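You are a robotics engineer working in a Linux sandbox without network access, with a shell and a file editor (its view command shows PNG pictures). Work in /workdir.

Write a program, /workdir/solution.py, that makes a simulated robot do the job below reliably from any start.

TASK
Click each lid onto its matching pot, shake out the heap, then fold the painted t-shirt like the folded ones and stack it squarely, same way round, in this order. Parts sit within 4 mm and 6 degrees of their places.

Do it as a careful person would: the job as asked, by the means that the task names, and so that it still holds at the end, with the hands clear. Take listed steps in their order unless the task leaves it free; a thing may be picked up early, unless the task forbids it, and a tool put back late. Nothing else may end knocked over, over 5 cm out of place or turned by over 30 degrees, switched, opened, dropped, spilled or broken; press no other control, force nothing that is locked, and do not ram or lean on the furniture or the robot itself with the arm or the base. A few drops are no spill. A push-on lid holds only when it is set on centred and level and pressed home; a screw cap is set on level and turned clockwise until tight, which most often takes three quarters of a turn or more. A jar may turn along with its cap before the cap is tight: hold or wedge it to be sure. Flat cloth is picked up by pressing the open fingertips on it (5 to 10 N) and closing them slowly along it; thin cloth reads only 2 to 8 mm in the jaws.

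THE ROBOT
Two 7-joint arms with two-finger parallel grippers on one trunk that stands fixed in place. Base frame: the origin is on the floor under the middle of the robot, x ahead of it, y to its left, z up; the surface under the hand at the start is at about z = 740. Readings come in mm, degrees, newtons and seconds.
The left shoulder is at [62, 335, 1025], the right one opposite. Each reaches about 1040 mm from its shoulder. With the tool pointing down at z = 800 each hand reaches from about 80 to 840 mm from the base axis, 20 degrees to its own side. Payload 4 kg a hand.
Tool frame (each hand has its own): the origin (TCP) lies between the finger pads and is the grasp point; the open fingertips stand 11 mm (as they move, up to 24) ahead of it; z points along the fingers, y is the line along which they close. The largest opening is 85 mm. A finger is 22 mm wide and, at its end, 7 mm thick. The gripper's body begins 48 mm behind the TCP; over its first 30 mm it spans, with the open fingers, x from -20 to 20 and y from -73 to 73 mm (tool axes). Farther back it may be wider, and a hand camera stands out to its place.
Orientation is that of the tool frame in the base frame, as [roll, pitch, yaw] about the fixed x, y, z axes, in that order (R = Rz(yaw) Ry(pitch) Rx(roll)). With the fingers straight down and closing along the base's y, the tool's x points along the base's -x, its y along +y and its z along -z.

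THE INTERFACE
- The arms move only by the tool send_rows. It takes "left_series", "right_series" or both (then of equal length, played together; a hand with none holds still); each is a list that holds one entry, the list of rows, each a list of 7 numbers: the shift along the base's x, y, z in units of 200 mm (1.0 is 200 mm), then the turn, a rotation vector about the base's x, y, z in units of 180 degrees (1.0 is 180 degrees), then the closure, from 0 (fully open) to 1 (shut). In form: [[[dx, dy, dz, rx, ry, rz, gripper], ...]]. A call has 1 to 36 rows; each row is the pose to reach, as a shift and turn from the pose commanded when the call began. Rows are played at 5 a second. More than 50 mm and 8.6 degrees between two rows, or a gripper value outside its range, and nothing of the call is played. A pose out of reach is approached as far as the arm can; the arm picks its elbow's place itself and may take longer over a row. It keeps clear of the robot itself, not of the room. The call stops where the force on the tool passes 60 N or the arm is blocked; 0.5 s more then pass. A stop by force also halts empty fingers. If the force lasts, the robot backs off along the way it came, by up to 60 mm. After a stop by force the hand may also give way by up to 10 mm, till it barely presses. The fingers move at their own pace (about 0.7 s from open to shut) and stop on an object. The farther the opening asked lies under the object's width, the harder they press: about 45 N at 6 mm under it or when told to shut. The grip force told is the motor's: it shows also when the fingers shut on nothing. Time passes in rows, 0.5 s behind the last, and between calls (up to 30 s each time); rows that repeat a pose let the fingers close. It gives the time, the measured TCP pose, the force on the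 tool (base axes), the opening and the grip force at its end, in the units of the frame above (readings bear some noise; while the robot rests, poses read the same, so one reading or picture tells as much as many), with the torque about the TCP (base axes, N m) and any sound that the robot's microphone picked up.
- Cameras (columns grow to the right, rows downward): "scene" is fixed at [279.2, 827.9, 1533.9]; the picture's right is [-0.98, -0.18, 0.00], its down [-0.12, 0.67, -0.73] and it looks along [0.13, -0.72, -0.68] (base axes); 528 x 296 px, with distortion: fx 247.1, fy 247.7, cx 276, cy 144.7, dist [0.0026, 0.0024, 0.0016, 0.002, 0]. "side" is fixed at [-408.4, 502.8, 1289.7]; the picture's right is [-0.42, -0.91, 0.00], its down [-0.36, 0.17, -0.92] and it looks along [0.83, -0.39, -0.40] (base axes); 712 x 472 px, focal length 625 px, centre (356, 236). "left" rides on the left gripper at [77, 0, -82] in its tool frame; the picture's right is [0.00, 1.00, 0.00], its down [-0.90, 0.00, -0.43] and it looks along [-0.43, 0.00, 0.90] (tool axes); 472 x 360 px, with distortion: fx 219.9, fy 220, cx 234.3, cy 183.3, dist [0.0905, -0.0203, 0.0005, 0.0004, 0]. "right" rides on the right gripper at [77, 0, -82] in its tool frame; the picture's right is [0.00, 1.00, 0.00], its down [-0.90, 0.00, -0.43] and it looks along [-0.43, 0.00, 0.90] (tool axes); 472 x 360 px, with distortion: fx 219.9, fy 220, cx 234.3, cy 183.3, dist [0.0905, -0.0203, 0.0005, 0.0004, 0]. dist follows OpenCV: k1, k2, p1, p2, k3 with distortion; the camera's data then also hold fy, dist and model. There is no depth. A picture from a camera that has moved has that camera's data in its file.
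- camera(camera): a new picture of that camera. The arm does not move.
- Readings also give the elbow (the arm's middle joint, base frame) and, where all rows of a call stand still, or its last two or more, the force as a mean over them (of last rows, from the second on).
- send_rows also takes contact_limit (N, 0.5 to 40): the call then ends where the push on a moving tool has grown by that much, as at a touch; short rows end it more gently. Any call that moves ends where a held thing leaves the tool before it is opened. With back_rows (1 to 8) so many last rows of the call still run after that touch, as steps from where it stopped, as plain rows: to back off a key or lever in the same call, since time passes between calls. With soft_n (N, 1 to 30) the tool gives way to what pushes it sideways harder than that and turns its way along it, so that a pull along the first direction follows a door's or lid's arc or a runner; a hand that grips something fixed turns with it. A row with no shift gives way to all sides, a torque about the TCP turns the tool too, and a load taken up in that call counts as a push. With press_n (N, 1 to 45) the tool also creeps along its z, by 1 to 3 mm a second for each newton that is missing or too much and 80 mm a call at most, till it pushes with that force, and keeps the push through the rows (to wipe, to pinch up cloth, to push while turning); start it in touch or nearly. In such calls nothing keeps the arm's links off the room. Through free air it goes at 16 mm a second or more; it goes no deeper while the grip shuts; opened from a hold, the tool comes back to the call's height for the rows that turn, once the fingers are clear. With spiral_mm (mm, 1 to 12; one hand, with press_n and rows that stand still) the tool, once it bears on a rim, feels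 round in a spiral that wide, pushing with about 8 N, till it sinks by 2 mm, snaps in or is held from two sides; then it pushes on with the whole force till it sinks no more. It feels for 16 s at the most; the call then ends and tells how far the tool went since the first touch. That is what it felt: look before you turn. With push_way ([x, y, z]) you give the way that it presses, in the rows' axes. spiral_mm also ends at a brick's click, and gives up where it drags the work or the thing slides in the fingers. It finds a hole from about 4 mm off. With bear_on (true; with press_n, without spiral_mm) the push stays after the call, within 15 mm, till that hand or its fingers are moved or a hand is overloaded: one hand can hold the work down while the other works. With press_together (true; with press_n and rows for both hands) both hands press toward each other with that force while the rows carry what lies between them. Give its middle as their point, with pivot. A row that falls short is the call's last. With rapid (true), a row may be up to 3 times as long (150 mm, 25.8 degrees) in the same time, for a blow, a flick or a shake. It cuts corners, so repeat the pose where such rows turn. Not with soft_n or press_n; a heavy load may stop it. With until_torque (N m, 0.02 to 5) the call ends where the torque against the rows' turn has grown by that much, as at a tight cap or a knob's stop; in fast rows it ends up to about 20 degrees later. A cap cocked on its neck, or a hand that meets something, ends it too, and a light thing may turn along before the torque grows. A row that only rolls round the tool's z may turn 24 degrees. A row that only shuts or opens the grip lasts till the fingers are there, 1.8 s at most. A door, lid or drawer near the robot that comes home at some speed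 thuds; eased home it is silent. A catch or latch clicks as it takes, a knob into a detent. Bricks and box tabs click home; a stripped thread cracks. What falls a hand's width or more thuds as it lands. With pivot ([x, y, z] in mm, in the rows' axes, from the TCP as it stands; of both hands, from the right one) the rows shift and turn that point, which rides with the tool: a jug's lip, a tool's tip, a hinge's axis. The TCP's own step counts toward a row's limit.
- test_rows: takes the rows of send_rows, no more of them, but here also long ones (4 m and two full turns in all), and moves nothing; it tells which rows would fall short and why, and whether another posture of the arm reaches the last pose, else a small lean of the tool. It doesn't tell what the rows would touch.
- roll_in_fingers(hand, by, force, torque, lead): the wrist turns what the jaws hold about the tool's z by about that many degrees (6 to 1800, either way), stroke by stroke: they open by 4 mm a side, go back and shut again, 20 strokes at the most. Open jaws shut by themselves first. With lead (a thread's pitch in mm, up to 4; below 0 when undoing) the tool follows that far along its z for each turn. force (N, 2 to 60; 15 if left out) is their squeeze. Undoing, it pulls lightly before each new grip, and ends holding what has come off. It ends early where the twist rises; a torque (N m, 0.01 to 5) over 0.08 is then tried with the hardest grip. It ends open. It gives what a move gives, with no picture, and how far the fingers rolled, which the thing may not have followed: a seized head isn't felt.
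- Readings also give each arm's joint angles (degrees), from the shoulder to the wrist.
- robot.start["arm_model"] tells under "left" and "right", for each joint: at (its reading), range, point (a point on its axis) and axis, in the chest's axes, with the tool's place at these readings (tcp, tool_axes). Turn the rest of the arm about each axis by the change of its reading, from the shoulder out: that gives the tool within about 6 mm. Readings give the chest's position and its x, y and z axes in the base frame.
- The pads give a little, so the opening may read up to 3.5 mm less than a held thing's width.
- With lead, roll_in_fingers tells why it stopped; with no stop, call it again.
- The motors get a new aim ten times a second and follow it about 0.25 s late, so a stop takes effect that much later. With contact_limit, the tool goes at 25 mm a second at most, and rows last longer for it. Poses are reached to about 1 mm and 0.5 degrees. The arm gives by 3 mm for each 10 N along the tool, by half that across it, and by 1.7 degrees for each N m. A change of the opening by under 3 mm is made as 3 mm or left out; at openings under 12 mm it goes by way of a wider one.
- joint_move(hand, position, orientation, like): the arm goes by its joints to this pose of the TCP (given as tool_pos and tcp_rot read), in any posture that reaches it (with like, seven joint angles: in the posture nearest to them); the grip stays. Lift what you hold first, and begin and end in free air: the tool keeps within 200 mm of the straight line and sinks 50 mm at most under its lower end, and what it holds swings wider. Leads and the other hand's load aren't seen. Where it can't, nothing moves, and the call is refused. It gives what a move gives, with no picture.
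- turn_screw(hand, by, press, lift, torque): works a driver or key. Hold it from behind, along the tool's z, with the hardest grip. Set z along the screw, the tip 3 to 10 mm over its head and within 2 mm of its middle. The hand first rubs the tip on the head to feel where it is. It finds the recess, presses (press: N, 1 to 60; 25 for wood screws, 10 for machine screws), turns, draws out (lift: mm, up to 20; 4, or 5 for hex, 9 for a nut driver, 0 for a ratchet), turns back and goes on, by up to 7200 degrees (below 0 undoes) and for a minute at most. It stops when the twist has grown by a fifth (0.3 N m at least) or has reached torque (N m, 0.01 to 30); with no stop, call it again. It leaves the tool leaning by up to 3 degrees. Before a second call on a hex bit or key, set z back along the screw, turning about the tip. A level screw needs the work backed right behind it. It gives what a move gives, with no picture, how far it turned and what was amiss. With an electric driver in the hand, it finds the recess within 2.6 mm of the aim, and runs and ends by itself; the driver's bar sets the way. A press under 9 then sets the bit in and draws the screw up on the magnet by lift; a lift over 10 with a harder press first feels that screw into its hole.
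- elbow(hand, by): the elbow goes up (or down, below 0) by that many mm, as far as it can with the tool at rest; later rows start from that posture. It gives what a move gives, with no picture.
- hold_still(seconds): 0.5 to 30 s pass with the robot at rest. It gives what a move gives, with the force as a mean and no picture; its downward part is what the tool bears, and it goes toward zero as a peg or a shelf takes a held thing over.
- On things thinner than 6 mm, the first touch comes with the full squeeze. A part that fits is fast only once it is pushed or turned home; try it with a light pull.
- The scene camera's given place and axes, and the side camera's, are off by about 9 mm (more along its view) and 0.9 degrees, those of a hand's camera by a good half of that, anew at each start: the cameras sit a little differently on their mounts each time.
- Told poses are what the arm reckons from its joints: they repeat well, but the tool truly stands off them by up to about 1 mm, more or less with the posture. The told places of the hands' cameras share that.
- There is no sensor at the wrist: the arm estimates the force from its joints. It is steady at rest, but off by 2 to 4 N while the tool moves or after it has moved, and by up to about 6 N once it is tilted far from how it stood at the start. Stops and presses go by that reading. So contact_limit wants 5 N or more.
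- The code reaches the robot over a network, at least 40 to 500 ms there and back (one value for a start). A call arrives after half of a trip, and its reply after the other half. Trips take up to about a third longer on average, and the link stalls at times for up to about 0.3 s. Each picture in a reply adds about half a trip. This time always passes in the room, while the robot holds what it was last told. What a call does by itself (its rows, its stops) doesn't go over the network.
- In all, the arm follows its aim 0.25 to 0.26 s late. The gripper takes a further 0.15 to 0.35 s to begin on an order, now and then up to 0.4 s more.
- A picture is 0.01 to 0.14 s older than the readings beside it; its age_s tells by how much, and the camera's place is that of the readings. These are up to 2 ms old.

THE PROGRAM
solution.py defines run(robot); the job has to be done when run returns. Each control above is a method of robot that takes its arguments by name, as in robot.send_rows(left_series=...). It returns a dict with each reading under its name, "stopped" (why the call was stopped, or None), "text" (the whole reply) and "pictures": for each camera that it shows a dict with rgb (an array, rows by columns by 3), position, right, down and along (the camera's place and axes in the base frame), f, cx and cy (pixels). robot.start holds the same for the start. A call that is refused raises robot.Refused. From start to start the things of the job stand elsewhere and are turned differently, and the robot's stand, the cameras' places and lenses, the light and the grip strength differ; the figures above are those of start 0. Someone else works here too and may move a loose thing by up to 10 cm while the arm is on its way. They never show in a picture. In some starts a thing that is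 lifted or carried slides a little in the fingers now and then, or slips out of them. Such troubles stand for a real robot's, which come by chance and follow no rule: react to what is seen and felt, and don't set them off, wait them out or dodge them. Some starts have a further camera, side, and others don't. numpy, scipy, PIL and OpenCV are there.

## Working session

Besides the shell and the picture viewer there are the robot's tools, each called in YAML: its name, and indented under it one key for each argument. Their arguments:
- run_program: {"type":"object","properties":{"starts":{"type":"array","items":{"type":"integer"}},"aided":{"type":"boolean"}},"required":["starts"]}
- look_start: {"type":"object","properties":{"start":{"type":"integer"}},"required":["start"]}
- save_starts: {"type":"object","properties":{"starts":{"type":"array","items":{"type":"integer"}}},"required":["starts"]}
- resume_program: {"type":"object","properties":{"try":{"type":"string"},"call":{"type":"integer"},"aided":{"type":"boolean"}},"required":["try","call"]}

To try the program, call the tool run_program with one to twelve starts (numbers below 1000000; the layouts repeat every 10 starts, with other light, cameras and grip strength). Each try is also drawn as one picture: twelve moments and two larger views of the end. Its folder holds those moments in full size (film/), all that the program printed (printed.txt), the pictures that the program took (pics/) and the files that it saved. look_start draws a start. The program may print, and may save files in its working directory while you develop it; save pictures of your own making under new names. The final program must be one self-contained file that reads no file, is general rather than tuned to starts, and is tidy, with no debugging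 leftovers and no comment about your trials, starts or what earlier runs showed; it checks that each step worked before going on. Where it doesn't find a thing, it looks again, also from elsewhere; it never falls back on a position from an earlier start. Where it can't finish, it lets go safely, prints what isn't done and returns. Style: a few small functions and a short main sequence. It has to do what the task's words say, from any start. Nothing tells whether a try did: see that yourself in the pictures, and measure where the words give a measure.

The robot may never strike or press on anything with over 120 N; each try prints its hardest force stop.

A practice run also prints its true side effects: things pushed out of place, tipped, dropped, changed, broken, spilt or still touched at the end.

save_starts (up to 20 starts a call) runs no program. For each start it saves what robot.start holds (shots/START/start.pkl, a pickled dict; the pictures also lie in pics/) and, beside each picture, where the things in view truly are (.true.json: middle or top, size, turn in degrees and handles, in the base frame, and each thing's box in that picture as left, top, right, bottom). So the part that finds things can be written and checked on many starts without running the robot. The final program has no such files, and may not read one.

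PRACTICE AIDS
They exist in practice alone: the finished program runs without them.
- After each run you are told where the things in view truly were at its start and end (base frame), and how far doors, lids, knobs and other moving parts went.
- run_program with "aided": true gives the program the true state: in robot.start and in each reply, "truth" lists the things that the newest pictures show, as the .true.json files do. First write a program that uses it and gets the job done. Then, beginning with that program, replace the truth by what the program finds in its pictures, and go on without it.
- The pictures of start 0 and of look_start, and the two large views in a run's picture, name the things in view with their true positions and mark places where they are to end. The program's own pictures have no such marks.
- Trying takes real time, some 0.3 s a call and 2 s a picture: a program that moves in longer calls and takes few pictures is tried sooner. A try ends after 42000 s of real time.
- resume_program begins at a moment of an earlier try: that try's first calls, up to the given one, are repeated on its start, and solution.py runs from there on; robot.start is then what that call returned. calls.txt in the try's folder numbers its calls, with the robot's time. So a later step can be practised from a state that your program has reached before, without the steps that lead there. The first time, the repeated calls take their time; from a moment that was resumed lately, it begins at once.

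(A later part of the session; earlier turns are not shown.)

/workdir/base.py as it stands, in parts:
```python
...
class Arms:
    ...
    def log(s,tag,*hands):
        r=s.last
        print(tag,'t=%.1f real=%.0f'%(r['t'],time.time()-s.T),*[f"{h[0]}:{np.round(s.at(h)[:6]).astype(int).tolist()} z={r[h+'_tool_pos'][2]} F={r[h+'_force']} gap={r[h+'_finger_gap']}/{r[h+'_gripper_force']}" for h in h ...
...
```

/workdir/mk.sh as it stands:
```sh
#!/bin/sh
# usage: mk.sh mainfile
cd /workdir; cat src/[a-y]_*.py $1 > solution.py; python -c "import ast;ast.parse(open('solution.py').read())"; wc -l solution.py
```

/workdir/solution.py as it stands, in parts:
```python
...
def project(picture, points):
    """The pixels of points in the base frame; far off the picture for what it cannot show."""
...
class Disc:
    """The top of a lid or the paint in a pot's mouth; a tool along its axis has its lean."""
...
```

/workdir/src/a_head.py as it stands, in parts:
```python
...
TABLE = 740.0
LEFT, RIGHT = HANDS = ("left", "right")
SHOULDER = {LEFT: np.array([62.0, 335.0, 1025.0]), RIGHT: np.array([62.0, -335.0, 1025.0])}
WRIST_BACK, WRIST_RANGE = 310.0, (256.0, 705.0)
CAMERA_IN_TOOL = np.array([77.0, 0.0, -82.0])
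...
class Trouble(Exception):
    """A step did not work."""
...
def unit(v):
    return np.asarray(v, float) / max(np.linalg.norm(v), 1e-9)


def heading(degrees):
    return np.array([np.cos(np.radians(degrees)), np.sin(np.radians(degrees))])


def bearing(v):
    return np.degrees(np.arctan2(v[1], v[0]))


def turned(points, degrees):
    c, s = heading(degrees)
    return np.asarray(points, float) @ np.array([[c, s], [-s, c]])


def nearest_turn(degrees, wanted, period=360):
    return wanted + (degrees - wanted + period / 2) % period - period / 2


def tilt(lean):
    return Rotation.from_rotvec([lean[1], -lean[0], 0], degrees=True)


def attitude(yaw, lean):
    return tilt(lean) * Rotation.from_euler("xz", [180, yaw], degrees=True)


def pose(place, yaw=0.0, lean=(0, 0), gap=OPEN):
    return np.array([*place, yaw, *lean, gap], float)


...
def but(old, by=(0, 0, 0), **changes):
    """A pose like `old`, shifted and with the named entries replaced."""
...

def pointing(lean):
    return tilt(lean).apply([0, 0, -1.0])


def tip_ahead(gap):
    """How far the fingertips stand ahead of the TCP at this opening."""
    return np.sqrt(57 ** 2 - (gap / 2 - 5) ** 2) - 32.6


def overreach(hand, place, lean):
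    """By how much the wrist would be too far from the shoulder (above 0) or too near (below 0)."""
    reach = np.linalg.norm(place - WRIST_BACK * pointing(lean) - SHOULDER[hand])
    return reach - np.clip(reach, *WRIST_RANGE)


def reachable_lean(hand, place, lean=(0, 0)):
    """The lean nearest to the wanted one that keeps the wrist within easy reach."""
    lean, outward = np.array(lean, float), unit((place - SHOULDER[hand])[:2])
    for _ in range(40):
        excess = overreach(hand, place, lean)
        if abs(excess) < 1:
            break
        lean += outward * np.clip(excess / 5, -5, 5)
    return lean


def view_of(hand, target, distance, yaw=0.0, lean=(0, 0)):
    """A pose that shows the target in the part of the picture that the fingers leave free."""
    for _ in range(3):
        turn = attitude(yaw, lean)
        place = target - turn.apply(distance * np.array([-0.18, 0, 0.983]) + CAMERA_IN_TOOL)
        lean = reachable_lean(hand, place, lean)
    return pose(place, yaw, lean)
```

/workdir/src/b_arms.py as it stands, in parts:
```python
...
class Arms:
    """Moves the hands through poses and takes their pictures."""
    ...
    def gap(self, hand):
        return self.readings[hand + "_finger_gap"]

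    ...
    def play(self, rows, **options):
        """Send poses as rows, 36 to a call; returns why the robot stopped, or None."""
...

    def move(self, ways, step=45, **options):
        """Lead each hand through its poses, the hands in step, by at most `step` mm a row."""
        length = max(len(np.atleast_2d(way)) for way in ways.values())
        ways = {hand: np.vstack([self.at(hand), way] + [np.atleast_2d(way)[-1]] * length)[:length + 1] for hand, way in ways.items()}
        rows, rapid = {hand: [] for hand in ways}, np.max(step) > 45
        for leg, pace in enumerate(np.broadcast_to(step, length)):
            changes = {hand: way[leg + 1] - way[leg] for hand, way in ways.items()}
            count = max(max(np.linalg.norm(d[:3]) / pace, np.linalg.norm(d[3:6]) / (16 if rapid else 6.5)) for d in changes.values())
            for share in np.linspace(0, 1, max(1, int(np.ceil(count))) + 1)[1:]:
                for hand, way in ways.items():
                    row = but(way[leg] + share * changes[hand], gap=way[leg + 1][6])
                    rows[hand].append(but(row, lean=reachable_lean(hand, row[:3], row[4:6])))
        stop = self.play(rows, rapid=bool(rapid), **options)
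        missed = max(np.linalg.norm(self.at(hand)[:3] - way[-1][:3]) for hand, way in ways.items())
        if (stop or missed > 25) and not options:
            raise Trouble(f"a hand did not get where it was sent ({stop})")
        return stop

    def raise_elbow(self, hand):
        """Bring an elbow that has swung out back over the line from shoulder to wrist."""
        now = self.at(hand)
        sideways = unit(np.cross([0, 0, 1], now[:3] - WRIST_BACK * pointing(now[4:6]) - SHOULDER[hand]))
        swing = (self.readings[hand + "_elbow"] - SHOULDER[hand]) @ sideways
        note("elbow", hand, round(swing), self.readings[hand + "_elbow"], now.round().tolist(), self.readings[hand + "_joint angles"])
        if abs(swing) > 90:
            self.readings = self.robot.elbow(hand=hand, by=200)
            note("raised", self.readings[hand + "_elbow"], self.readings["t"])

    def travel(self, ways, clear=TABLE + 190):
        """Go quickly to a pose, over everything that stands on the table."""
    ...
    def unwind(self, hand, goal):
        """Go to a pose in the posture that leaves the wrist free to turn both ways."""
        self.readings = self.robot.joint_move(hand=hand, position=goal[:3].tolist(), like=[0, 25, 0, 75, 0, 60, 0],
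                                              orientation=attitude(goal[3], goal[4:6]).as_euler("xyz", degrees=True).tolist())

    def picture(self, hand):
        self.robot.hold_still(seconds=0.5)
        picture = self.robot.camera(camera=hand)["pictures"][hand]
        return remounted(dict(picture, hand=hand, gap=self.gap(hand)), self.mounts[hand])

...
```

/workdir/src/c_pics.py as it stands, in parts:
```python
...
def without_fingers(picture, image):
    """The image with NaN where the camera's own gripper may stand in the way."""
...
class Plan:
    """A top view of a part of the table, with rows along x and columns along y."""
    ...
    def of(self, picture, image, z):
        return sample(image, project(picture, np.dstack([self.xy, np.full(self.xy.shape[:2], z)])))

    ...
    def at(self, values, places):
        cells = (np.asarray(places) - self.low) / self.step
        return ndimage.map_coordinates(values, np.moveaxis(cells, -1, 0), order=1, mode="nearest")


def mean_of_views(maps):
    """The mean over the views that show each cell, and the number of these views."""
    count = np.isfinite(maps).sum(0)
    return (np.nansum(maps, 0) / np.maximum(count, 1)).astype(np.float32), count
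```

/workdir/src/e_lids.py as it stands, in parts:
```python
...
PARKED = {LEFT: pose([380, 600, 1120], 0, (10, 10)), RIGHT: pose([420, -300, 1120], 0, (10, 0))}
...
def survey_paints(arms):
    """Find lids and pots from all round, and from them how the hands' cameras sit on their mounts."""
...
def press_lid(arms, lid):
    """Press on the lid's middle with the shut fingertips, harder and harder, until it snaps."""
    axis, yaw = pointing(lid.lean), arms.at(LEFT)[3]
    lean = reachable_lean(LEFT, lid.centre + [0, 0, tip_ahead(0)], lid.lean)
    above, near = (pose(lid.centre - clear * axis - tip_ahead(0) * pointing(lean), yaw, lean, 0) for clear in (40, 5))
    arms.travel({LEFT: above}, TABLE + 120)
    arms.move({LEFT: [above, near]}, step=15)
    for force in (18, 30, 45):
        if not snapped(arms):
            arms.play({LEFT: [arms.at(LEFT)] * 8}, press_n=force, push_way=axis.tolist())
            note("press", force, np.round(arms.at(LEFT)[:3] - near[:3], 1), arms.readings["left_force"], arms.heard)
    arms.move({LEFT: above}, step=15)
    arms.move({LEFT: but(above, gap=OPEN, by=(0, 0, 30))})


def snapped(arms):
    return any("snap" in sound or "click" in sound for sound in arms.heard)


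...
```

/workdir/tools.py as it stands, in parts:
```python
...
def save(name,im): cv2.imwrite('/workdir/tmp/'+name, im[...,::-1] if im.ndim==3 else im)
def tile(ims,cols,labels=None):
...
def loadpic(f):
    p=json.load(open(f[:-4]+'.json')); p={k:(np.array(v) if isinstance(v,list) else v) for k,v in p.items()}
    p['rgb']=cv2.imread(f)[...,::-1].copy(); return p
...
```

View /workdir/tmp/a.png

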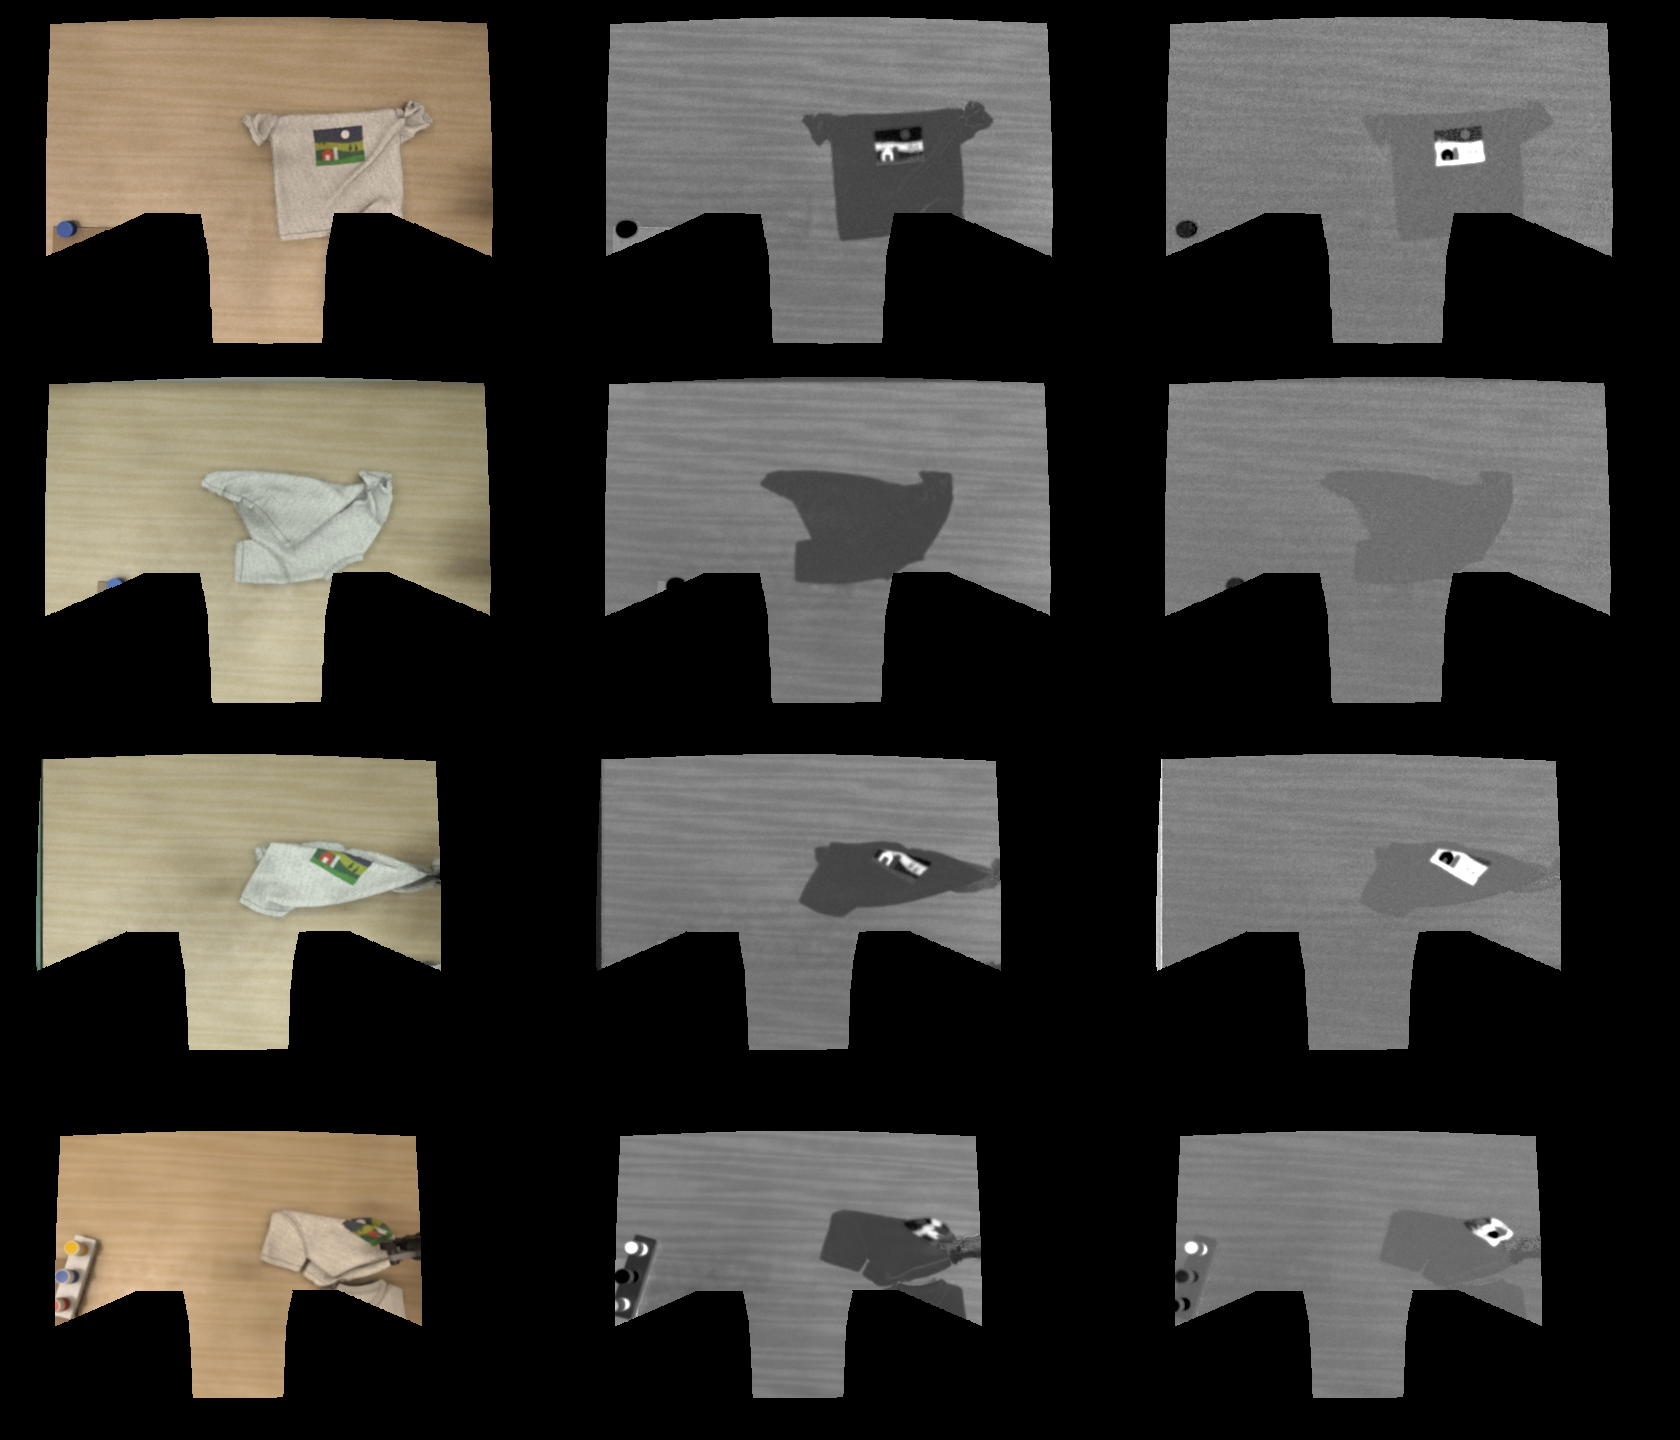

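```bash
cd /workdir; cat > src/f_cloth_view.py <<'EOF'
# ---------------------------------------------------------------- seeing cloth

# Half the outline of the flat shirt: across from its middle line, and down from the collar's top.
NECK, COLLAR, COLLAR_BASE, SHOULDER_POINT = (0, 16), (50, 0), (56, 16), (132, 46)
CUFF_TOP, CUFF_BOTTOM, UNDERARM, HEM_CORNER, HEM = (245, 123), (186, 207), (151, 187), (155, 435), (0, 435)
HEM_PART = [HEM, HEM_CORNER, (153, 330)]
TOP_PART = [NECK, (30, 12), COLLAR, COLLAR_BASE, SHOULDER_POINT, (150, 58)]
WORKTOP = Plan((200, -760), (1040, 620), 2.5)


def disk(mm, plan=WORKTOP):
    return cv2.getStructuringElement(cv2.MORPH_ELLIPSE, (2 * round(mm / plan.step) + 1,) * 2)


def largest(mask):
    labels, count = ndimage.label(mask)
    return labels == 1 + np.argmax(np.bincount(labels.ravel(), minlength=2)[1:])


def depth_in(mask, plan=WORKTOP):
    """For each cell, how far inside the mask it lies (below 0 outside)."""
    mask = np.uint8(mask)
    return plan.step * (cv2.distanceTransform(mask, cv2.DIST_L2, 5) - cv2.distanceTransform(1 - mask, cv2.DIST_L2, 5) + 0.5 - mask)


def tints(picture):
    """How much warmer, and how much greener, than the bare table each pixel is."""
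    logs = np.log(cv2.GaussianBlur(without_fingers(picture, picture["rgb"]), (0, 0), 0.6) + 4)
    warmth, green = logs[..., 0] - logs[..., 2], logs[..., 1] - logs[..., ::2].mean(2)
    table = Plan((330, -480), (980, 480), 10)
    warm_values, green_values = table.of(picture, warmth, TABLE), table.of(picture, green, TABLE)
    wood = warm_values > np.nanpercentile(warm_values, 80) - 0.1
    return warmth - np.median(warm_values[wood]), green - np.median(green_values[wood])


class TopView:
    """What lies on the table, seen from above as if it lay at one height."""

    def __init__(self, pictures, z=TABLE + 3):
        maps = np.array([[WORKTOP.of(picture, tint, z) for tint in tints(picture)] for picture in pictures])
        (warmth, green), (count, _) = mean_of_views(maps)
        self.seen, self.printed = count > 0, green > 0.13
        pale = (warmth < -0.12) | self.printed | (green < -0.15)
        table = np.argwhere(largest(cv2.morphologyEx(np.uint8(self.seen & ~pale), cv2.MORPH_OPEN, disk(10))))
        self.table = cv2.fillConvexPoly(np.zeros(pale.shape, np.uint8), cv2.convexHull(table[:, ::-1].astype(np.int32)), 1)
        pale = cv2.morphologyEx(np.uint8(pale) & cv2.erode(self.table, disk(12)), cv2.MORPH_CLOSE, disk(3))
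        self.things = cv2.morphologyEx(np.uint8(ndimage.binary_fill_holes(pale)), cv2.MORPH_OPEN, disk(5)) > 0


def outline_of(mask):
    return WORKTOP.place(max(cv2.findContours(np.uint8(mask), cv2.RETR_EXTERNAL, cv2.CHAIN_APPROX_NONE)[0], key=len)[:, 0, ::-1])


def both_sides(half):
    """Points every 5 mm along a half outline and its mirror image, and their normals."""
    half = np.array(half, float)
    legs = [np.linspace(a, b, max(2, int(np.linalg.norm(b - a) / 5)), endpoint=False) for a, b in zip(half, half[1:])]
    points = np.vstack(legs)
    normals = np.vstack([[turned(unit(leg[1] - leg[0]), 90)] * len(leg) for leg in legs])
    normals *= np.sign(normals[0] @ (points[0] - [0, 220]))
    return np.vstack([points, points * [-1, 1]]), np.vstack([normals, normals * [-1, 1]])


class Frame:
    """Where a shirt lies: the place of its collar's top and the bearing from hem to collar."""

    def __init__(self, origin, bearing_up):
        self.origin, self.bearing = np.array(origin, float), bearing_up
        self.up, self.across = heading(bearing_up), heading(bearing_up + 90)

    def place(self, points):
        return self.origin + np.asarray(points, float) @ [self.across, -self.up]

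    def local(self, places):
        return (np.asarray(places) - self.origin) @ np.transpose([self.across, -self.up])


def match_outline(mask, half):
    """Lay a part of the shirt's outline on the mask's edge; returns its frame and its mean miss."""
    depth, edge = depth_in(mask), outline_of(mask)
    points, normals = both_sides(half)

    def misses(x):
        frame = Frame(x[:2], x[2])
        inner, outer = (WORKTOP.at(depth, frame.place((points + side * normals) * [x[3], 1])) for side in (-6, 6))
        return np.r_[(inner + outer) / 2, (inner - outer - 12) / 2]

    guesses = []
    for i in range(0, len(edge), 3):
        along = bearing(edge[(i + 22) % len(edge)] - edge[i - 22])
        for up in (along - 90, along + 90):
            guesses.append(np.r_[edge[i] + half[0][1] * heading(up), up, 0.97])
    guesses.sort(key=lambda x: np.minimum(np.abs(misses(x)), 25).mean())
    bounds = [-np.inf] * 3 + [0.86], [np.inf] * 3 + [1.03]
    fit = min((least_squares(misses, x, bounds=bounds, x_scale=[3, 3, 1, 0.02], loss="soft_l1", f_scale=3, ftol=1e-3)
               for x in guesses[:8]), key=lambda f: f.cost)
    return Frame(fit.x[:2], fit.x[2]), 2 * np.abs(fit.fun).mean()


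EOF
cat > t4.py <<'EOF'
import time,sys
from tools import *
exec(open('src/a_head.py').read()+open('src/c_pics.py').read()+open('src/f_cloth_view.py').read())
fs=['runs/006_start2/pics/040_left.png','runs/006_start9/pics/040_left.png','runs/006_start9/pics/019_left.png','runs/006_start8/pics/020_left.png']+glob.glob('runs/004_start0/pics/0[3-9]*_left.png')
ims=[]
for f in fs:
    p=dict(loadpic(f),gap=85); t0=time.time(); V=TopView([p]); m=largest(V.things)
    im=np.nan_to_num(WORKTOP.of(p,p['rgb'].astype(np.float32),TABLE+3)).astype(np.uint8); im[~V.seen]//=2; im[V.table==0]//=2
    px=lambda P:((np.array(P)-WORKTOP.low)/WORKTOP.step)[:,::-1].round().astype(int)
    for q in px(outline_of(m)): im[q[1],q[0]]=(255,255,0)
    for half,col in ((HEM_PART,(255,0,0)),(TOP_PART,(0,0,255))):
        F,e=match_outline(m,half); print(f[5:],round(e,1),F.origin.round(),round(F.bearing),round(time.time()-t0,2))
        for q in px(F.place(both_sides(half)[0])): cv2.circle(im,tuple(q),1,col,-1)
    ims.append(im[::-1,::-1])
save('a.png',tile(ims[:6],3))
EOF
python t4.py
```

```text
006_start2/pics/040_left.png 3.8 [ 688. -419.] -85 0.14
006_start2/pics/040_left.png 9.2 [584.  24.] -254 0.2
006_start9/pics/040_left.png 10.4 [982. -11.] 6 0.11
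006_start9/pics/040_left.png 2.9 [ 569. -167.] -149 0.16
006_start9/pics/019_left.png 9.7 [350. -68.] 175 0.11
006_start9/pics/019_left.png 7.4 [808. -64.] 3 0.17
006_start8/pics/020_left.png 5.3 [1009. -231.] -21 0.1
006_start8/pics/020_left.png 4.3 [ 590. -215.] -157 0.15
```

View /workdir/tmp/a.png

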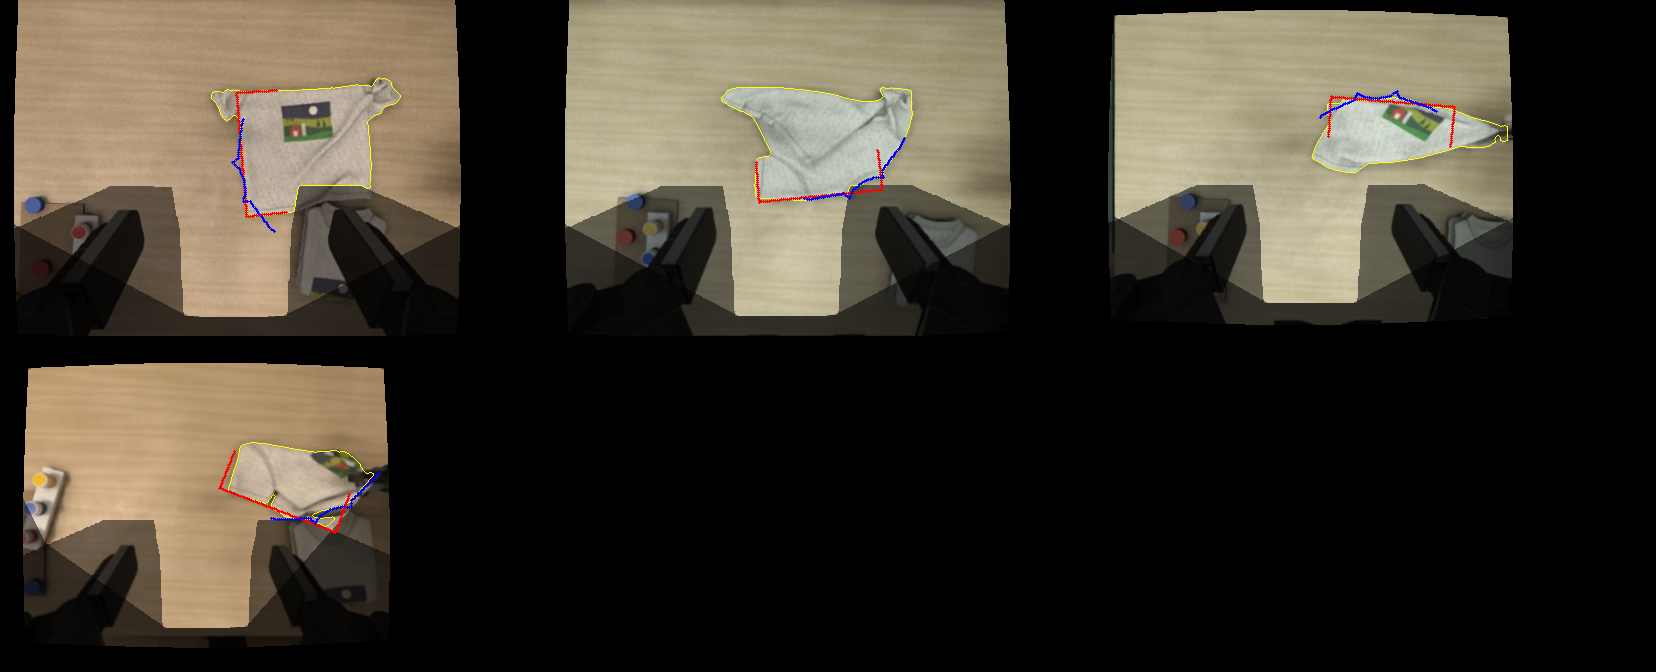

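```bash
cd /workdir; python - <<'EOF'
s=open('src/a_head.py').read()
s=s.replace('''def pointing(lean):
    return tilt(lean).apply([0, 0, -1.0])
''','''def pointing(lean):
    down, level = heading(np.hypot(*lean))
    return np.r_[level * unit(lean), -down]
''')
a=s.index('def overreach'); b=s.index('def reachable_lean')
s=s[:a]+'''def overreach(hand, place, lean):
    """By how much the wrist would be too far out or too bent (above 0), or too near the shoulder (below 0)."""
    way = pointing(lean)
    wrist = place - WRIST_BACK * way - SHOULDER[hand]
    reach = np.linalg.norm(wrist)
    droop = np.arccos(np.clip((reach ** 2 + FOREARM ** 2 - UPPER_ARM ** 2) / (2 * reach * FOREARM), -1, 1))
    slope = np.arcsin(wrist[2] / reach) - droop
    bend = np.degrees(np.arccos(np.clip(way @ np.r_[np.cos(slope) * unit(wrist[:2]), np.sin(slope)], -1, 1)))
    return reach - np.clip(reach, *WRIST_RANGE) + 4 * max(0, bend - WRIST_BEND)


'''+s[b:]
s=s.replace("WRIST_BACK, WRIST_RANGE = 310.0, (256.0, 705.0)","UPPER_ARM, FOREARM, WRIST_BACK, WRIST_RANGE, WRIST_BEND = 421.0, 314.0, 310.0, (256.0, 700.0), 106.0")
s=s.replace('''        if abs(excess) < 1:
            break
        lean += outward * np.clip(excess / 5, -5, 5)''','''        if abs(excess) < 1 or np.hypot(*lean) > 90:
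            break
        lean += outward * np.clip(excess / 8, -5, 5)''').replace("    for _ in range(40):\n        excess","    for _ in range(60):\n        excess")
s=s.replace('''def view_of(''','''def reachable(hand, goal):
    return but(goal, lean=reachable_lean(hand, goal[:3], goal[4:6]))


def view_of(''')
open('src/a_head.py','w').write(s)

s=open('src/b_arms.py').read()
a=s.index('    def move('); b=s.index('    def raise_elbow')
s=s[:a]+'''    def move(self, ways, step=45, **options):
        """Lead each hand through its poses, the hands in step, by at most `step` mm a row."""
        ways = {hand: [self.at(hand)] + [reachable(hand, p) for p in np.atleast_2d(way)] for hand, way in ways.items()}
        legs, rapid = max(map(len, ways.values())) - 1, bool(np.max(step) > 45)
        rows = {hand: [] for hand in ways}
        for leg, pace in enumerate(np.broadcast_to(step, legs)):
            ends = {hand: (way[min(leg, len(way) - 1)], way[min(leg + 1, len(way) - 1)]) for hand, way in ways.items()}
            count = max(max(np.linalg.norm((b - a)[:3]) / pace, np.linalg.norm((b - a)[3:6]) / (16 if rapid else 5.5), 1)
                        for a, b in ends.values())
            for hand, (a, b) in ends.items():
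                rows[hand] += [reachable(hand, but(p, gap=b[6])) for p in np.linspace(a, b, int(np.ceil(count)) + 1)[1:]]
        stop = self.play(rows, rapid=rapid, **options)
        if not options:
            self.settle({hand: way[-1] for hand, way in ways.items()}, stop)
        return stop

    def settle(self, goals, stop):
        """Make up what a hand that started under load fell short by; anything worse is trouble."""
        missed = max(np.linalg.norm(self.at(hand)[:3] - goal[:3]) for hand, goal in goals.items())
        if stop or missed > 45:
            raise Trouble(f"a hand did not get where it was sent: {stop or 'out of reach'} {missed} {goals}")
        if missed > 10:
            note("short", missed, goals)
            self.play({hand: [goal] for hand, goal in goals.items()}, rapid=True)

'''+s[b:]
s=s.replace("if abs(swing) > 90:","if abs(swing) > (90 if hand == RIGHT else 130):")
open('src/b_arms.py','w').write(s)

s=open('src/e_lids.py').read()
s=s.replace('''            note("press", force, np.round(arms.at(LEFT)[:3] - near[:3], 1), arms.readings["left_force"], arms.heard)
''','''            note("press", force, np.round(arms.at(LEFT)[:3] - near[:3], 1), arms.readings["left_force"], arms.heard)
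    for _ in range(2):
        if not snapped(arms) and np.linalg.norm(arms.readings["left_force"]) < 53:
            arms.play({LEFT: [but(arms.at(LEFT), by=2.0 * axis)] * 3})
            note("deeper", np.round(arms.at(LEFT)[:3] - near[:3], 1), arms.readings["left_force"], arms.heard)
''')
open('src/e_lids.py','w').write(s)
EOF
cat > src/g_cloth_moves.py <<'EOF'
# ---------------------------------------------------------------- handling cloth

SIDE = {LEFT: 1, RIGHT: -1}
OTHER = {LEFT: RIGHT, RIGHT: LEFT}
PINCH_GAP = 36.0
HAND_CORNERS = np.array([[x, side * y, z] for x, y, z in ((100, 45, -85), (0, 62, -40), (0, 48, -250), (-48, 0, -250)) for side in (-1, 1)])


def pinch_pose(hand, place, closing, wall, z=TABLE, gap=PINCH_GAP, slant=0.0):
    """Both open fingertips on the cloth, closing along this bearing as nearly as reach and the wall allow."""
    def option(yaw, lean):
        turn = attitude(yaw, lean * heading(yaw))
        tip = [np.clip(-lean, -9, 9), 0, tip_ahead(gap)]
        goal = pose([*place, z] - turn.apply(tip), yaw, lean * heading(yaw), gap)
        room = (goal[:3] + turn.apply(HAND_CORNERS))[:, 1].min() - wall
        awkward = max(0, abs(yaw - bearing(place - SHOULDER[hand][:2])) - 110)
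        return (0.5 * abs(nearest_turn(yaw + 90 - closing, 0, 180)) + abs(lean - slant) + 0.02 * abs(yaw - 15 * SIDE[hand]) + awkward
                + 3 * abs(overreach(hand, goal[:3], goal[4:6])) + 2 * max(0, 20 - room)), goal

    yaws = nearest_turn(closing, 0, 15) + np.arange(-120, 121, 15)
    return min((option(yaw, lean) for yaw in yaws for lean in range(-48, 49, 4)), key=lambda o: o[0])[1]


def holds_cloth(arms, hand):
    return arms.grip[hand] == 0 and arms.gap(hand) > 1.2


def pinch(arms, goals, force=7):
    """Press the open fingertips on the cloth and close them along it."""
    arms.travel({hand: but(goal, by=(0, 0, 50)) for hand, goal in goals.items()}, TABLE + 150)
    arms.move({hand: [but(goal, by=(0, 0, 20)), but(goal, by=(0, 0, 8))] for hand, goal in goals.items()}, step=30)
    rows = {hand: [but(arms.at(hand), gap=share * goal[6]) for share in (1, 1, 1, 0.66, 0.33, 0)] for hand, goal in goals.items()}
    arms.play(rows, press_n=force, push_way=[0, 0, -1])
    note("pinch", arms.readings["t"], *[(h, g.round().tolist(), (arms.at(h) - g)[2].round(1), arms.gap(h), arms.readings[h + "_force"]) for h, g in goals.items()], arms.readings["stopped"])
    if not all(holds_cloth(arms, hand) for hand in goals):
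        raise Trouble("the fingers did not catch the cloth")


def let_go(arms, hands):
    arms.move({hand: [but(arms.at(hand), gap=PINCH_GAP)] * 2 + [but(arms.at(hand), gap=PINCH_GAP, by=(0, 0, 70))] for hand in hands})


def shake(arms, hands):
    swings = [(0, 0, 70), (0, 0, -50)] * 2 + [(-60, 0, 0), (50, 0, 0), (-50, 0, 0), (0, 0, 0), (0, 0, 0)]
    stop = arms.play({hand: [reachable(hand, but(arms.at(hand), by=by)) for by in swings] for hand in hands}, rapid=True)
    note("shaken", arms.readings["t"], stop, [arms.gap(h) for h in hands])
    if stop or not all(holds_cloth(arms, hand) for hand in hands):
        raise Trouble("the cloth slipped out of the fingers")


def hang(arms, places, height):
    """Lift what the hands hold until it hangs free under these places."""
    arms.move({hand: [but(arms.at(hand), by=(0, 0, 130)), pose([*place, height], arms.at(hand)[3] if len(places) == 1 else 0, (20, 0), 0)]
               for hand, place in places.items()}, step=[45, 60])


def lay(arms, ends, way, length, z=TABLE + 35, drag=1.2):
    """Let hanging cloth touch the table and draw it out flat, the hands ending over these places."""
    back = np.r_[-drag * length * heading(way), length]
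    low = {hand: pose([*end, z], arms.at(hand)[3], (0, 0), 0) for hand, end in ends.items()}
    arms.move({hand: [but(goal, by=back + [0, 0, 15]), but(goal, by=back), goal] for hand, goal in low.items()}, step=[60, 10, 42])
    note("laid", arms.readings["t"], [arms.gap(h) for h in ends])


EOF
cat > src/h_spread.py <<'EOF'
# ---------------------------------------------------------------- spreading the shirt

class Bench:
    """What stands on the table besides the shirt, and where there is room to work."""

    def __init__(self, paints):
        self.paints = np.min([np.linalg.norm(WORKTOP.xy - disc.centre[:2], axis=2) for disc in paints], 0) < 55
        self.left_limit = min(disc.centre[1] for disc in paints) - 35
        self.pile, self.pile_mask, self.wall, self.middle = None, None, None, None

    def shirt_in(self, view):
        loose = cv2.morphologyEx(np.uint8(view.things & ~self.paints & ~self.pile_mask), cv2.MORPH_OPEN, disk(8))
        shirt = largest(loose)
        if shirt.sum() * WORKTOP.step ** 2 < 8000:
            raise Trouble("the shirt is not to be seen")
        return shirt


def overhead(hand, x, y, z=1290):
    """The pose that has the camera over this place, looking straight down."""
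    return reachable(hand, pose([x, y, z] - attitude(0, (25, 0)).apply(CAMERA_IN_TOOL), 0, (25, 0)))


def look_down(arms, places):
    arms.travel({hand: overhead(hand, *place) for hand, place in places.items()})
    return [arms.picture(hand) for hand in places]


def find_pile(view):
    """The most rectangular thing of a folded shirt's size that shows a print: its mask, middle and print."""
    labels, count = ndimage.label(cv2.morphologyEx(np.uint8(view.things), cv2.MORPH_OPEN, disk(25)))
    best, found = 0.86, None
    for mask in (labels == k + 1 for k in range(count)):
        middle, sides, _ = cv2.minAreaRect(np.float32(outline_of(mask)))
        fill = mask.sum() * WORKTOP.step ** 2 / max(np.prod(sides), 1)
        if fill > best and 150 < min(sides) and max(sides) < 290 and (mask & view.printed).any():
            best, found = fill, mask
    return found


def survey_cloth(arms, bench):
    """Find the pile and the wall beside the heap; returns the view that shows the heap."""
    arms.travel({LEFT: PARKED[LEFT]})
    pictures = look_down(arms, {RIGHT: (300, -290)})
    pile = find_pile(TopView(pictures, TABLE + 40))
    if pile is None:
        raise Trouble("the pile is not to be seen")
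    bench.pile_mask = depth_in(pile) > -25
    bench.middle = np.clip((WORKTOP.xy[pile][:, 1].max() + bench.left_limit) / 2, -20, 120)
    view = TopView(look_down(arms, {RIGHT: (570, -330)}))
    bench.wall = WORKTOP.xy[view.table > 0][:, 1].min() + 10
    note("bench", bench.middle, bench.wall, WORKTOP.xy[pile].mean(0))
    return view


def tip_pinch(hand, shirt, tip, wall):
    """A pinch on the cloth just inside this tip of its outline."""
    near = WORKTOP.xy[shirt & (np.linalg.norm(WORKTOP.xy - tip, axis=2) < 55)]
    inward = unit(near.mean(0) - tip)
    return pinch_pose(hand, tip + 27 * inward, bearing(inward), wall)


def outlying_tip(shirt, bench):
    """The hand and the tip that sticks out farthest, of those that are easy to get at."""
    edge, middle = outline_of(shirt), WORKTOP.xy[shirt].mean(0)
    hand = LEFT if middle[1] > 0 else RIGHT
    stretch = np.linalg.norm(edge - SHOULDER[hand][:2], axis=1)
    merit = np.linalg.norm(edge - middle, axis=1) - 0.5 * np.maximum(stretch - 700, 0) - 2 * np.maximum(bench.wall + 35 - edge[:, 1], 0)
    return hand, edge[np.argmax(merit)]


def take_far_tip(arms, bench, holder):
    """Shake what one hand holds, trail it over the table and take its farthest tip with the other."""
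    free, side = OTHER[holder], SIDE[holder]
    arms.travel({free: overhead(free, 480, -side * 430, 1200)})
    hang(arms, {holder: (660, side * 150)}, TABLE + 540)
    shake(arms, [holder])
    lay(arms, {holder: (730, side * 290)}, side * 90, 450, z=TABLE + 70, drag=1.1)
    view = TopView(look_down(arms, {free: (540, -side * 140, 1200)}))
    shirt = bench.shirt_in(view)
    edge = outline_of(shirt)
    spans = np.linalg.norm(edge - arms.at(holder)[:2], axis=1) * (side * edge[:, 1] < 200)
    keep(view, shirt, [edge[np.argmax(spans)]])
    pinch(arms, {free: tip_pinch(free, shirt, edge[np.argmax(spans)], bench.wall)})


def shake_out(arms, bench, way, length, end_x, slack=0):
    """Lift the shirt with both hands, pull it taut, shake it and lay it out along x."""
    half = np.linalg.norm(arms.at(LEFT)[:3] - arms.at(RIGHT)[:3]) / 2
    hang(arms, {hand: (620, bench.middle + SIDE[hand] * (half - 5)) for hand in HANDS}, TABLE + length + 90)
    if slack:
        stop = arms.move({hand: but(arms.at(hand), by=(0, SIDE[hand] * slack, 0)) for hand in HANDS}, step=10, contact_limit=5)
        note("stretch", half, [arms.at(h)[1] for h in HANDS], stop, [arms.readings[h + "_force"] for h in HANDS])
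        half = (arms.at(LEFT)[1] - arms.at(RIGHT)[1]) / 2 - 4
    shake(arms, HANDS)
    lay(arms, {hand: (end_x, bench.middle + SIDE[hand] * half) for hand in HANDS}, way, length)
    let_go(arms, HANDS)


def look_at_shirt(arms, bench):
    view = TopView(look_down(arms, {LEFT: (480, bench.middle + 170), RIGHT: (350, bench.middle - 170)}))
    return view, bench.shirt_in(view)


def corner_near(shirt, frame, point, outward):
    """The shirt's corner near this point of its pattern."""
    edge = outline_of(shirt)
    near = edge[np.argsort(np.linalg.norm(edge - frame.place(point), axis=1))[:30]]
    return near[np.argmax(frame.local(near) @ outward)]


def take_end(arms, bench, frame, places):
    """Pinch the shirt at two places of one end; returns whether the face that is up will be toward the robot."""
    left, right = sorted(places, key=lambda place: -place[1])
    closing = frame.bearing + (90 if VARIANT & 1 else 0)
    pinch(arms, {LEFT: pinch_pose(LEFT, left, closing, bench.wall), RIGHT: pinch_pose(RIGHT, right, closing, bench.wall)})
    return (left + right - 2 * frame.place((0, 220))) @ turned(left - right, -90) > 0


def spread_shirt(arms, bench):
    view = survey_cloth(arms, bench)
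    shirt = bench.shirt_in(view)
    hand, tip = outlying_tip(shirt, bench)
    keep(view, shirt, [tip])
    pinch(arms, {hand: tip_pinch(hand, shirt, tip, bench.wall)})
    take_far_tip(arms, bench, hand)
    shake_out(arms, bench, 0, 340, 790, slack=40)
    for _ in range(3):
        view, shirt = look_at_shirt(arms, bench)
        (hem, hem_miss), (top, top_miss) = match_outline(shirt, HEM_PART), match_outline(shirt, TOP_PART)
        face_up = (view.printed & shirt).sum() * WORKTOP.step ** 2 > 1200
        note("view", arms.readings["t"], "hem", round(hem_miss, 1), hem.origin.round(), round(hem.bearing), "top", round(top_miss, 1), top.origin.round(), round(top.bearing), face_up, shirt.sum() * 6.25)
        if hem_miss < 5 and hem_miss < top_miss + 3:
            frame, length, by_hem = hem, 470, True
            places = [corner_near(shirt, hem, np.array(HEM_CORNER) * [s, 1], [s, 1]) + 24 * (hem.up - s * hem.across) for s in (-1, 1)]
        elif top_miss < 4.5:
            frame, length, by_hem = top, 410, False
            places = top.place([(-100, 57), (100, 57)])
        else:
            return keep(view, shirt, [])
        keep(view, shirt, places)
        toward_robot = take_end(arms, bench, frame, places)
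        way = 180 if toward_robot == face_up else 0
        shake_out(arms, bench, way, length, 370 if way else 810)
        if by_hem:
            break
    keep(*look_at_shirt(arms, bench), [])


EOF
cat > src/y_debug.py <<'EOF'
import pickle, time
_views, _last, VARIANT = [], [], 0
_picture = Arms.picture


def _recording(self, hand):
    _last.append(_picture(self, hand))
    return _last[-1]


Arms.picture = _recording


def note(*things):
    with open("log.txt", "a") as f:
        print(*things, file=f)


def keep(view, shirt, marks):
    pics = _last[-2:]
    _views.append(dict(pics=[{k: v for k, v in p.items()} for p in pics], shirt=np.packbits(shirt), marks=np.array(marks)))
    _last.clear()
    pickle.dump(_views, open("views.pkl", "wb"))


EOF
cat > m_spread.py <<'EOF'
def run(robot):
    global VARIANT
    VARIANT = int(abs(robot.start["left_tool_pos"][0]) * 10) % 8
    note("variant", VARIANT)
    arms = Arms(robot)
    arms.unwind(LEFT, view_of(LEFT, np.array([470, 450, TABLE]), 450))
    arms.unwind(RIGHT, PARKED[RIGHT])
    try:
        lids, pots = survey_paints(arms)
        bench = Bench([*lids.values(), *pots.values()])
        pickle.dump((arms.mounts, [d.centre for d in [*lids.values(), *pots.values()]]), open("cal.pkl", "wb"))
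        _last.clear()
        spread_shirt(arms, bench)
    except Trouble as trouble:
        print(trouble)
EOF
./mk.sh m_spread.py
```

```text
953 solution.py
```

```bash
cd /workdir; cat > dry_cloth.py <<'EOF'
import sys, importlib.util, pickle, numpy as np, cv2, os, time
from fake import Fake
from scipy.spatial.transform import Rotation as Rot
sp=importlib.util.spec_from_file_location('s','solution.py'); m=importlib.util.module_from_spec(sp); sp.loader.exec_module(m)
half=np.array([m.NECK,m.COLLAR,m.COLLAR_BASE,m.SHOULDER_POINT,m.CUFF_TOP,m.CUFF_BOTTOM,m.UNDERARM,m.HEM_CORNER],float); FULL=np.vstack([half,half[::-1]*[-1,1]])
PRINT=np.array([[-61,215],[61,215],[61,260],[-61,260]])
class F(Fake):
    def setup(s):
        T=s.start['truth']; s.pile=[t for t in T if t['name']=='folded t-shirt']; s.pile=s.pile[0] if s.pile else dict(centre=[449,-346,771],yaw=-72)
        t=[t for t in T if t['name']=='painted t-shirt'][0]; c=np.array(t['centre'][:2]); s.state=[(np.array([t['own_corners'][2][:2],c+[-40,50],c+[0,80],c+[80,40],c+[0,-80]]),None)]
    def camera(s,camera):
        p=dict(s.start['pictures'][camera]); R=Rot.from_euler('xyz',s.r[camera+'_tcp_rot'],degrees=True)
        p.update(position=np.array(s.r[camera+'_tool_pos'])+R.apply([77,0,-82]),right=R.apply([0,1,0]),down=R.apply([-.902,0,-.431]),along=R.apply([-.431,0,.902]))
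        im=np.zeros((360,472,3),np.uint8)+np.uint8([190,160,125])
        def poly(P,z,col): cv2.fillPoly(im,[m.project(p,np.c_[P,np.full(len(P),z)]).astype(np.int32)],col)
        y=s.pile['centre'][1]-250; poly(np.array([[300,-700],[900,-700],[900,-900],[300,-900]]),740,(150,150,145))
        Fr=m.Frame(s.pile['centre'][:2],s.pile['yaw']+90); poly(Fr.place([[-94,-114],[94,-114],[94,114],[-94,114]]),780,(190,185,175)); poly(Fr.place(PRINT*[1,.3]+[0,25]),780,(40,120,40))
        P,Q=s.state[0]; poly(P,743,(190,185,175))
        if Q is not None: poly(Q,743,(40,120,40))
        p['rgb']=im; return {'pictures':{camera:p}}
def script(f):
    fl=m.Frame((920,60),3); N=m.Frame((370,60),178)
    return [(np.array([[730,-250],[650,0],[690,150],[800,100],[800,0]]),None),(fl.place(FULL[[4,5,6,7,8,9,10,11]]),fl.place(PRINT)),(N.place(FULL),None)]
if __name__=='__main__':
  for n in sys.argv[1:]:
    f=F(int(n)); f.setup(); f.state+=script(f); T={t['name']:t for t in f.start['truth']}
    m.survey_paints=lambda a:({c:m.Disc(c,1,T['fabric paint set']['centre']) for c in m.PAINTS},{})
    m.note=lambda *a: print('  ',str(a)[:170]) if a[0] in('bench','view','pinch') and os.environ.get('V') else None
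    m.keep=lambda *a: len(f.state)>1 and f.state.pop(0)
    m.Arms.gap=lambda s,h:3 if hasattr(s,'mounts') else 85
    t0=time.time(); print('== start',n); m.run(f); print('t',f.r['t'],'cpu',time.time()-t0)
EOF
V=1 python dry_cloth.py 0 2>&1 | cut -c1-220;  python dry_cloth.py 8 9 3 2>&1 | cut -c1-220; rm -f log.txt cal.pkl
```

```text
== start 0
   ('bench', np.float64(107.75), np.float64(-750.0), array([ 468.51433257, -258.97532801]))
   ('pinch', 11.0, ('right', [699.0, -493.0, 763.0, -63.0, 0.0, -0.0, 36.0], np.float64(8.0), 3, [0.0, 0.0, 0.0]), None)
   ('pinch', 31.29999999999999, ('left', [704.0, 123.0, 763.0, 25.0, 0.0, 0.0, 36.0], np.float64(8.0), 3, [0.0, 0.0, 0.0]), None)
   ('view', 46.49999999999999, 'hem', np.float32(1.3), array([919.,  64.]), 3, 'top', np.float32(8.8), array([ 589., -127.]), -97, np.True_, np.float64(109162.5))
   ('pinch', 53.0, ('left', [505.0, 170.0, 763.0, -87.0, 0.0, -0.0, 36.0], np.float64(8.0), 3, [0.0, 0.0, 0.0]), ('right', [523.0, -87.0, 763.0, 93.0, -0.0, 0.0, 36.0], np.f
t 69.3 cpu 0.8146388530731201
== start 8
t 69.10000000000001 cpu 0.8227462768554688
== start 9
t 68.90000000000002 cpu 0.8164200782775879
== start 3
t 69.10000000000001 cpu 0.8237364292144775
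```

```bash
cd /workdir; python - <<'EOF'
s=open('src/g_cloth_moves.py').read()
s=s.replace("SHOULDER[hand][:2])) - 110)","SHOULDER[hand][:2])) - 135)")
s=s.replace('''    arms.move({hand: [but(arms.at(hand), by=(0, 0, 130)), pose([*place, height], arms.at(hand)[3] if len(places) == 1 else 0, (20, 0), 0)]
               for hand, place in places.items()}, step=[45, 60])''','''    turn = 90 - bearing(arms.at(LEFT) - arms.at(RIGHT))
    yaws = {hand: np.clip(arms.at(hand)[3] + turn, -110, 110) if len(places) == 2 else 0 for hand in places}
    arms.move({hand: [but(arms.at(hand), by=(0, 0, 130)), pose([*place, height], yaws[hand], (20, 0), 0)]
               for hand, place in places.items()}, step=[45, 60])''')
open('src/g_cloth_moves.py','w').write(s)
EOF
./mk.sh m_spread.py; python dry_cloth.py 0 1 2 5 7 2>&1 | cut -c1-220; rm -f log.txt cal.pkl
```

```text
955 solution.py
== start 0
t 69.3 cpu 0.7961750030517578
== start 1
t 69.5 cpu 0.777071475982666
== start 2
t 69.5 cpu 0.7795326709747314
== start 5
t 69.5 cpu 0.7881536483764648
== start 7
the shirt is not to be seen
t 26.599999999999994 cpu 0.2409970760345459
```

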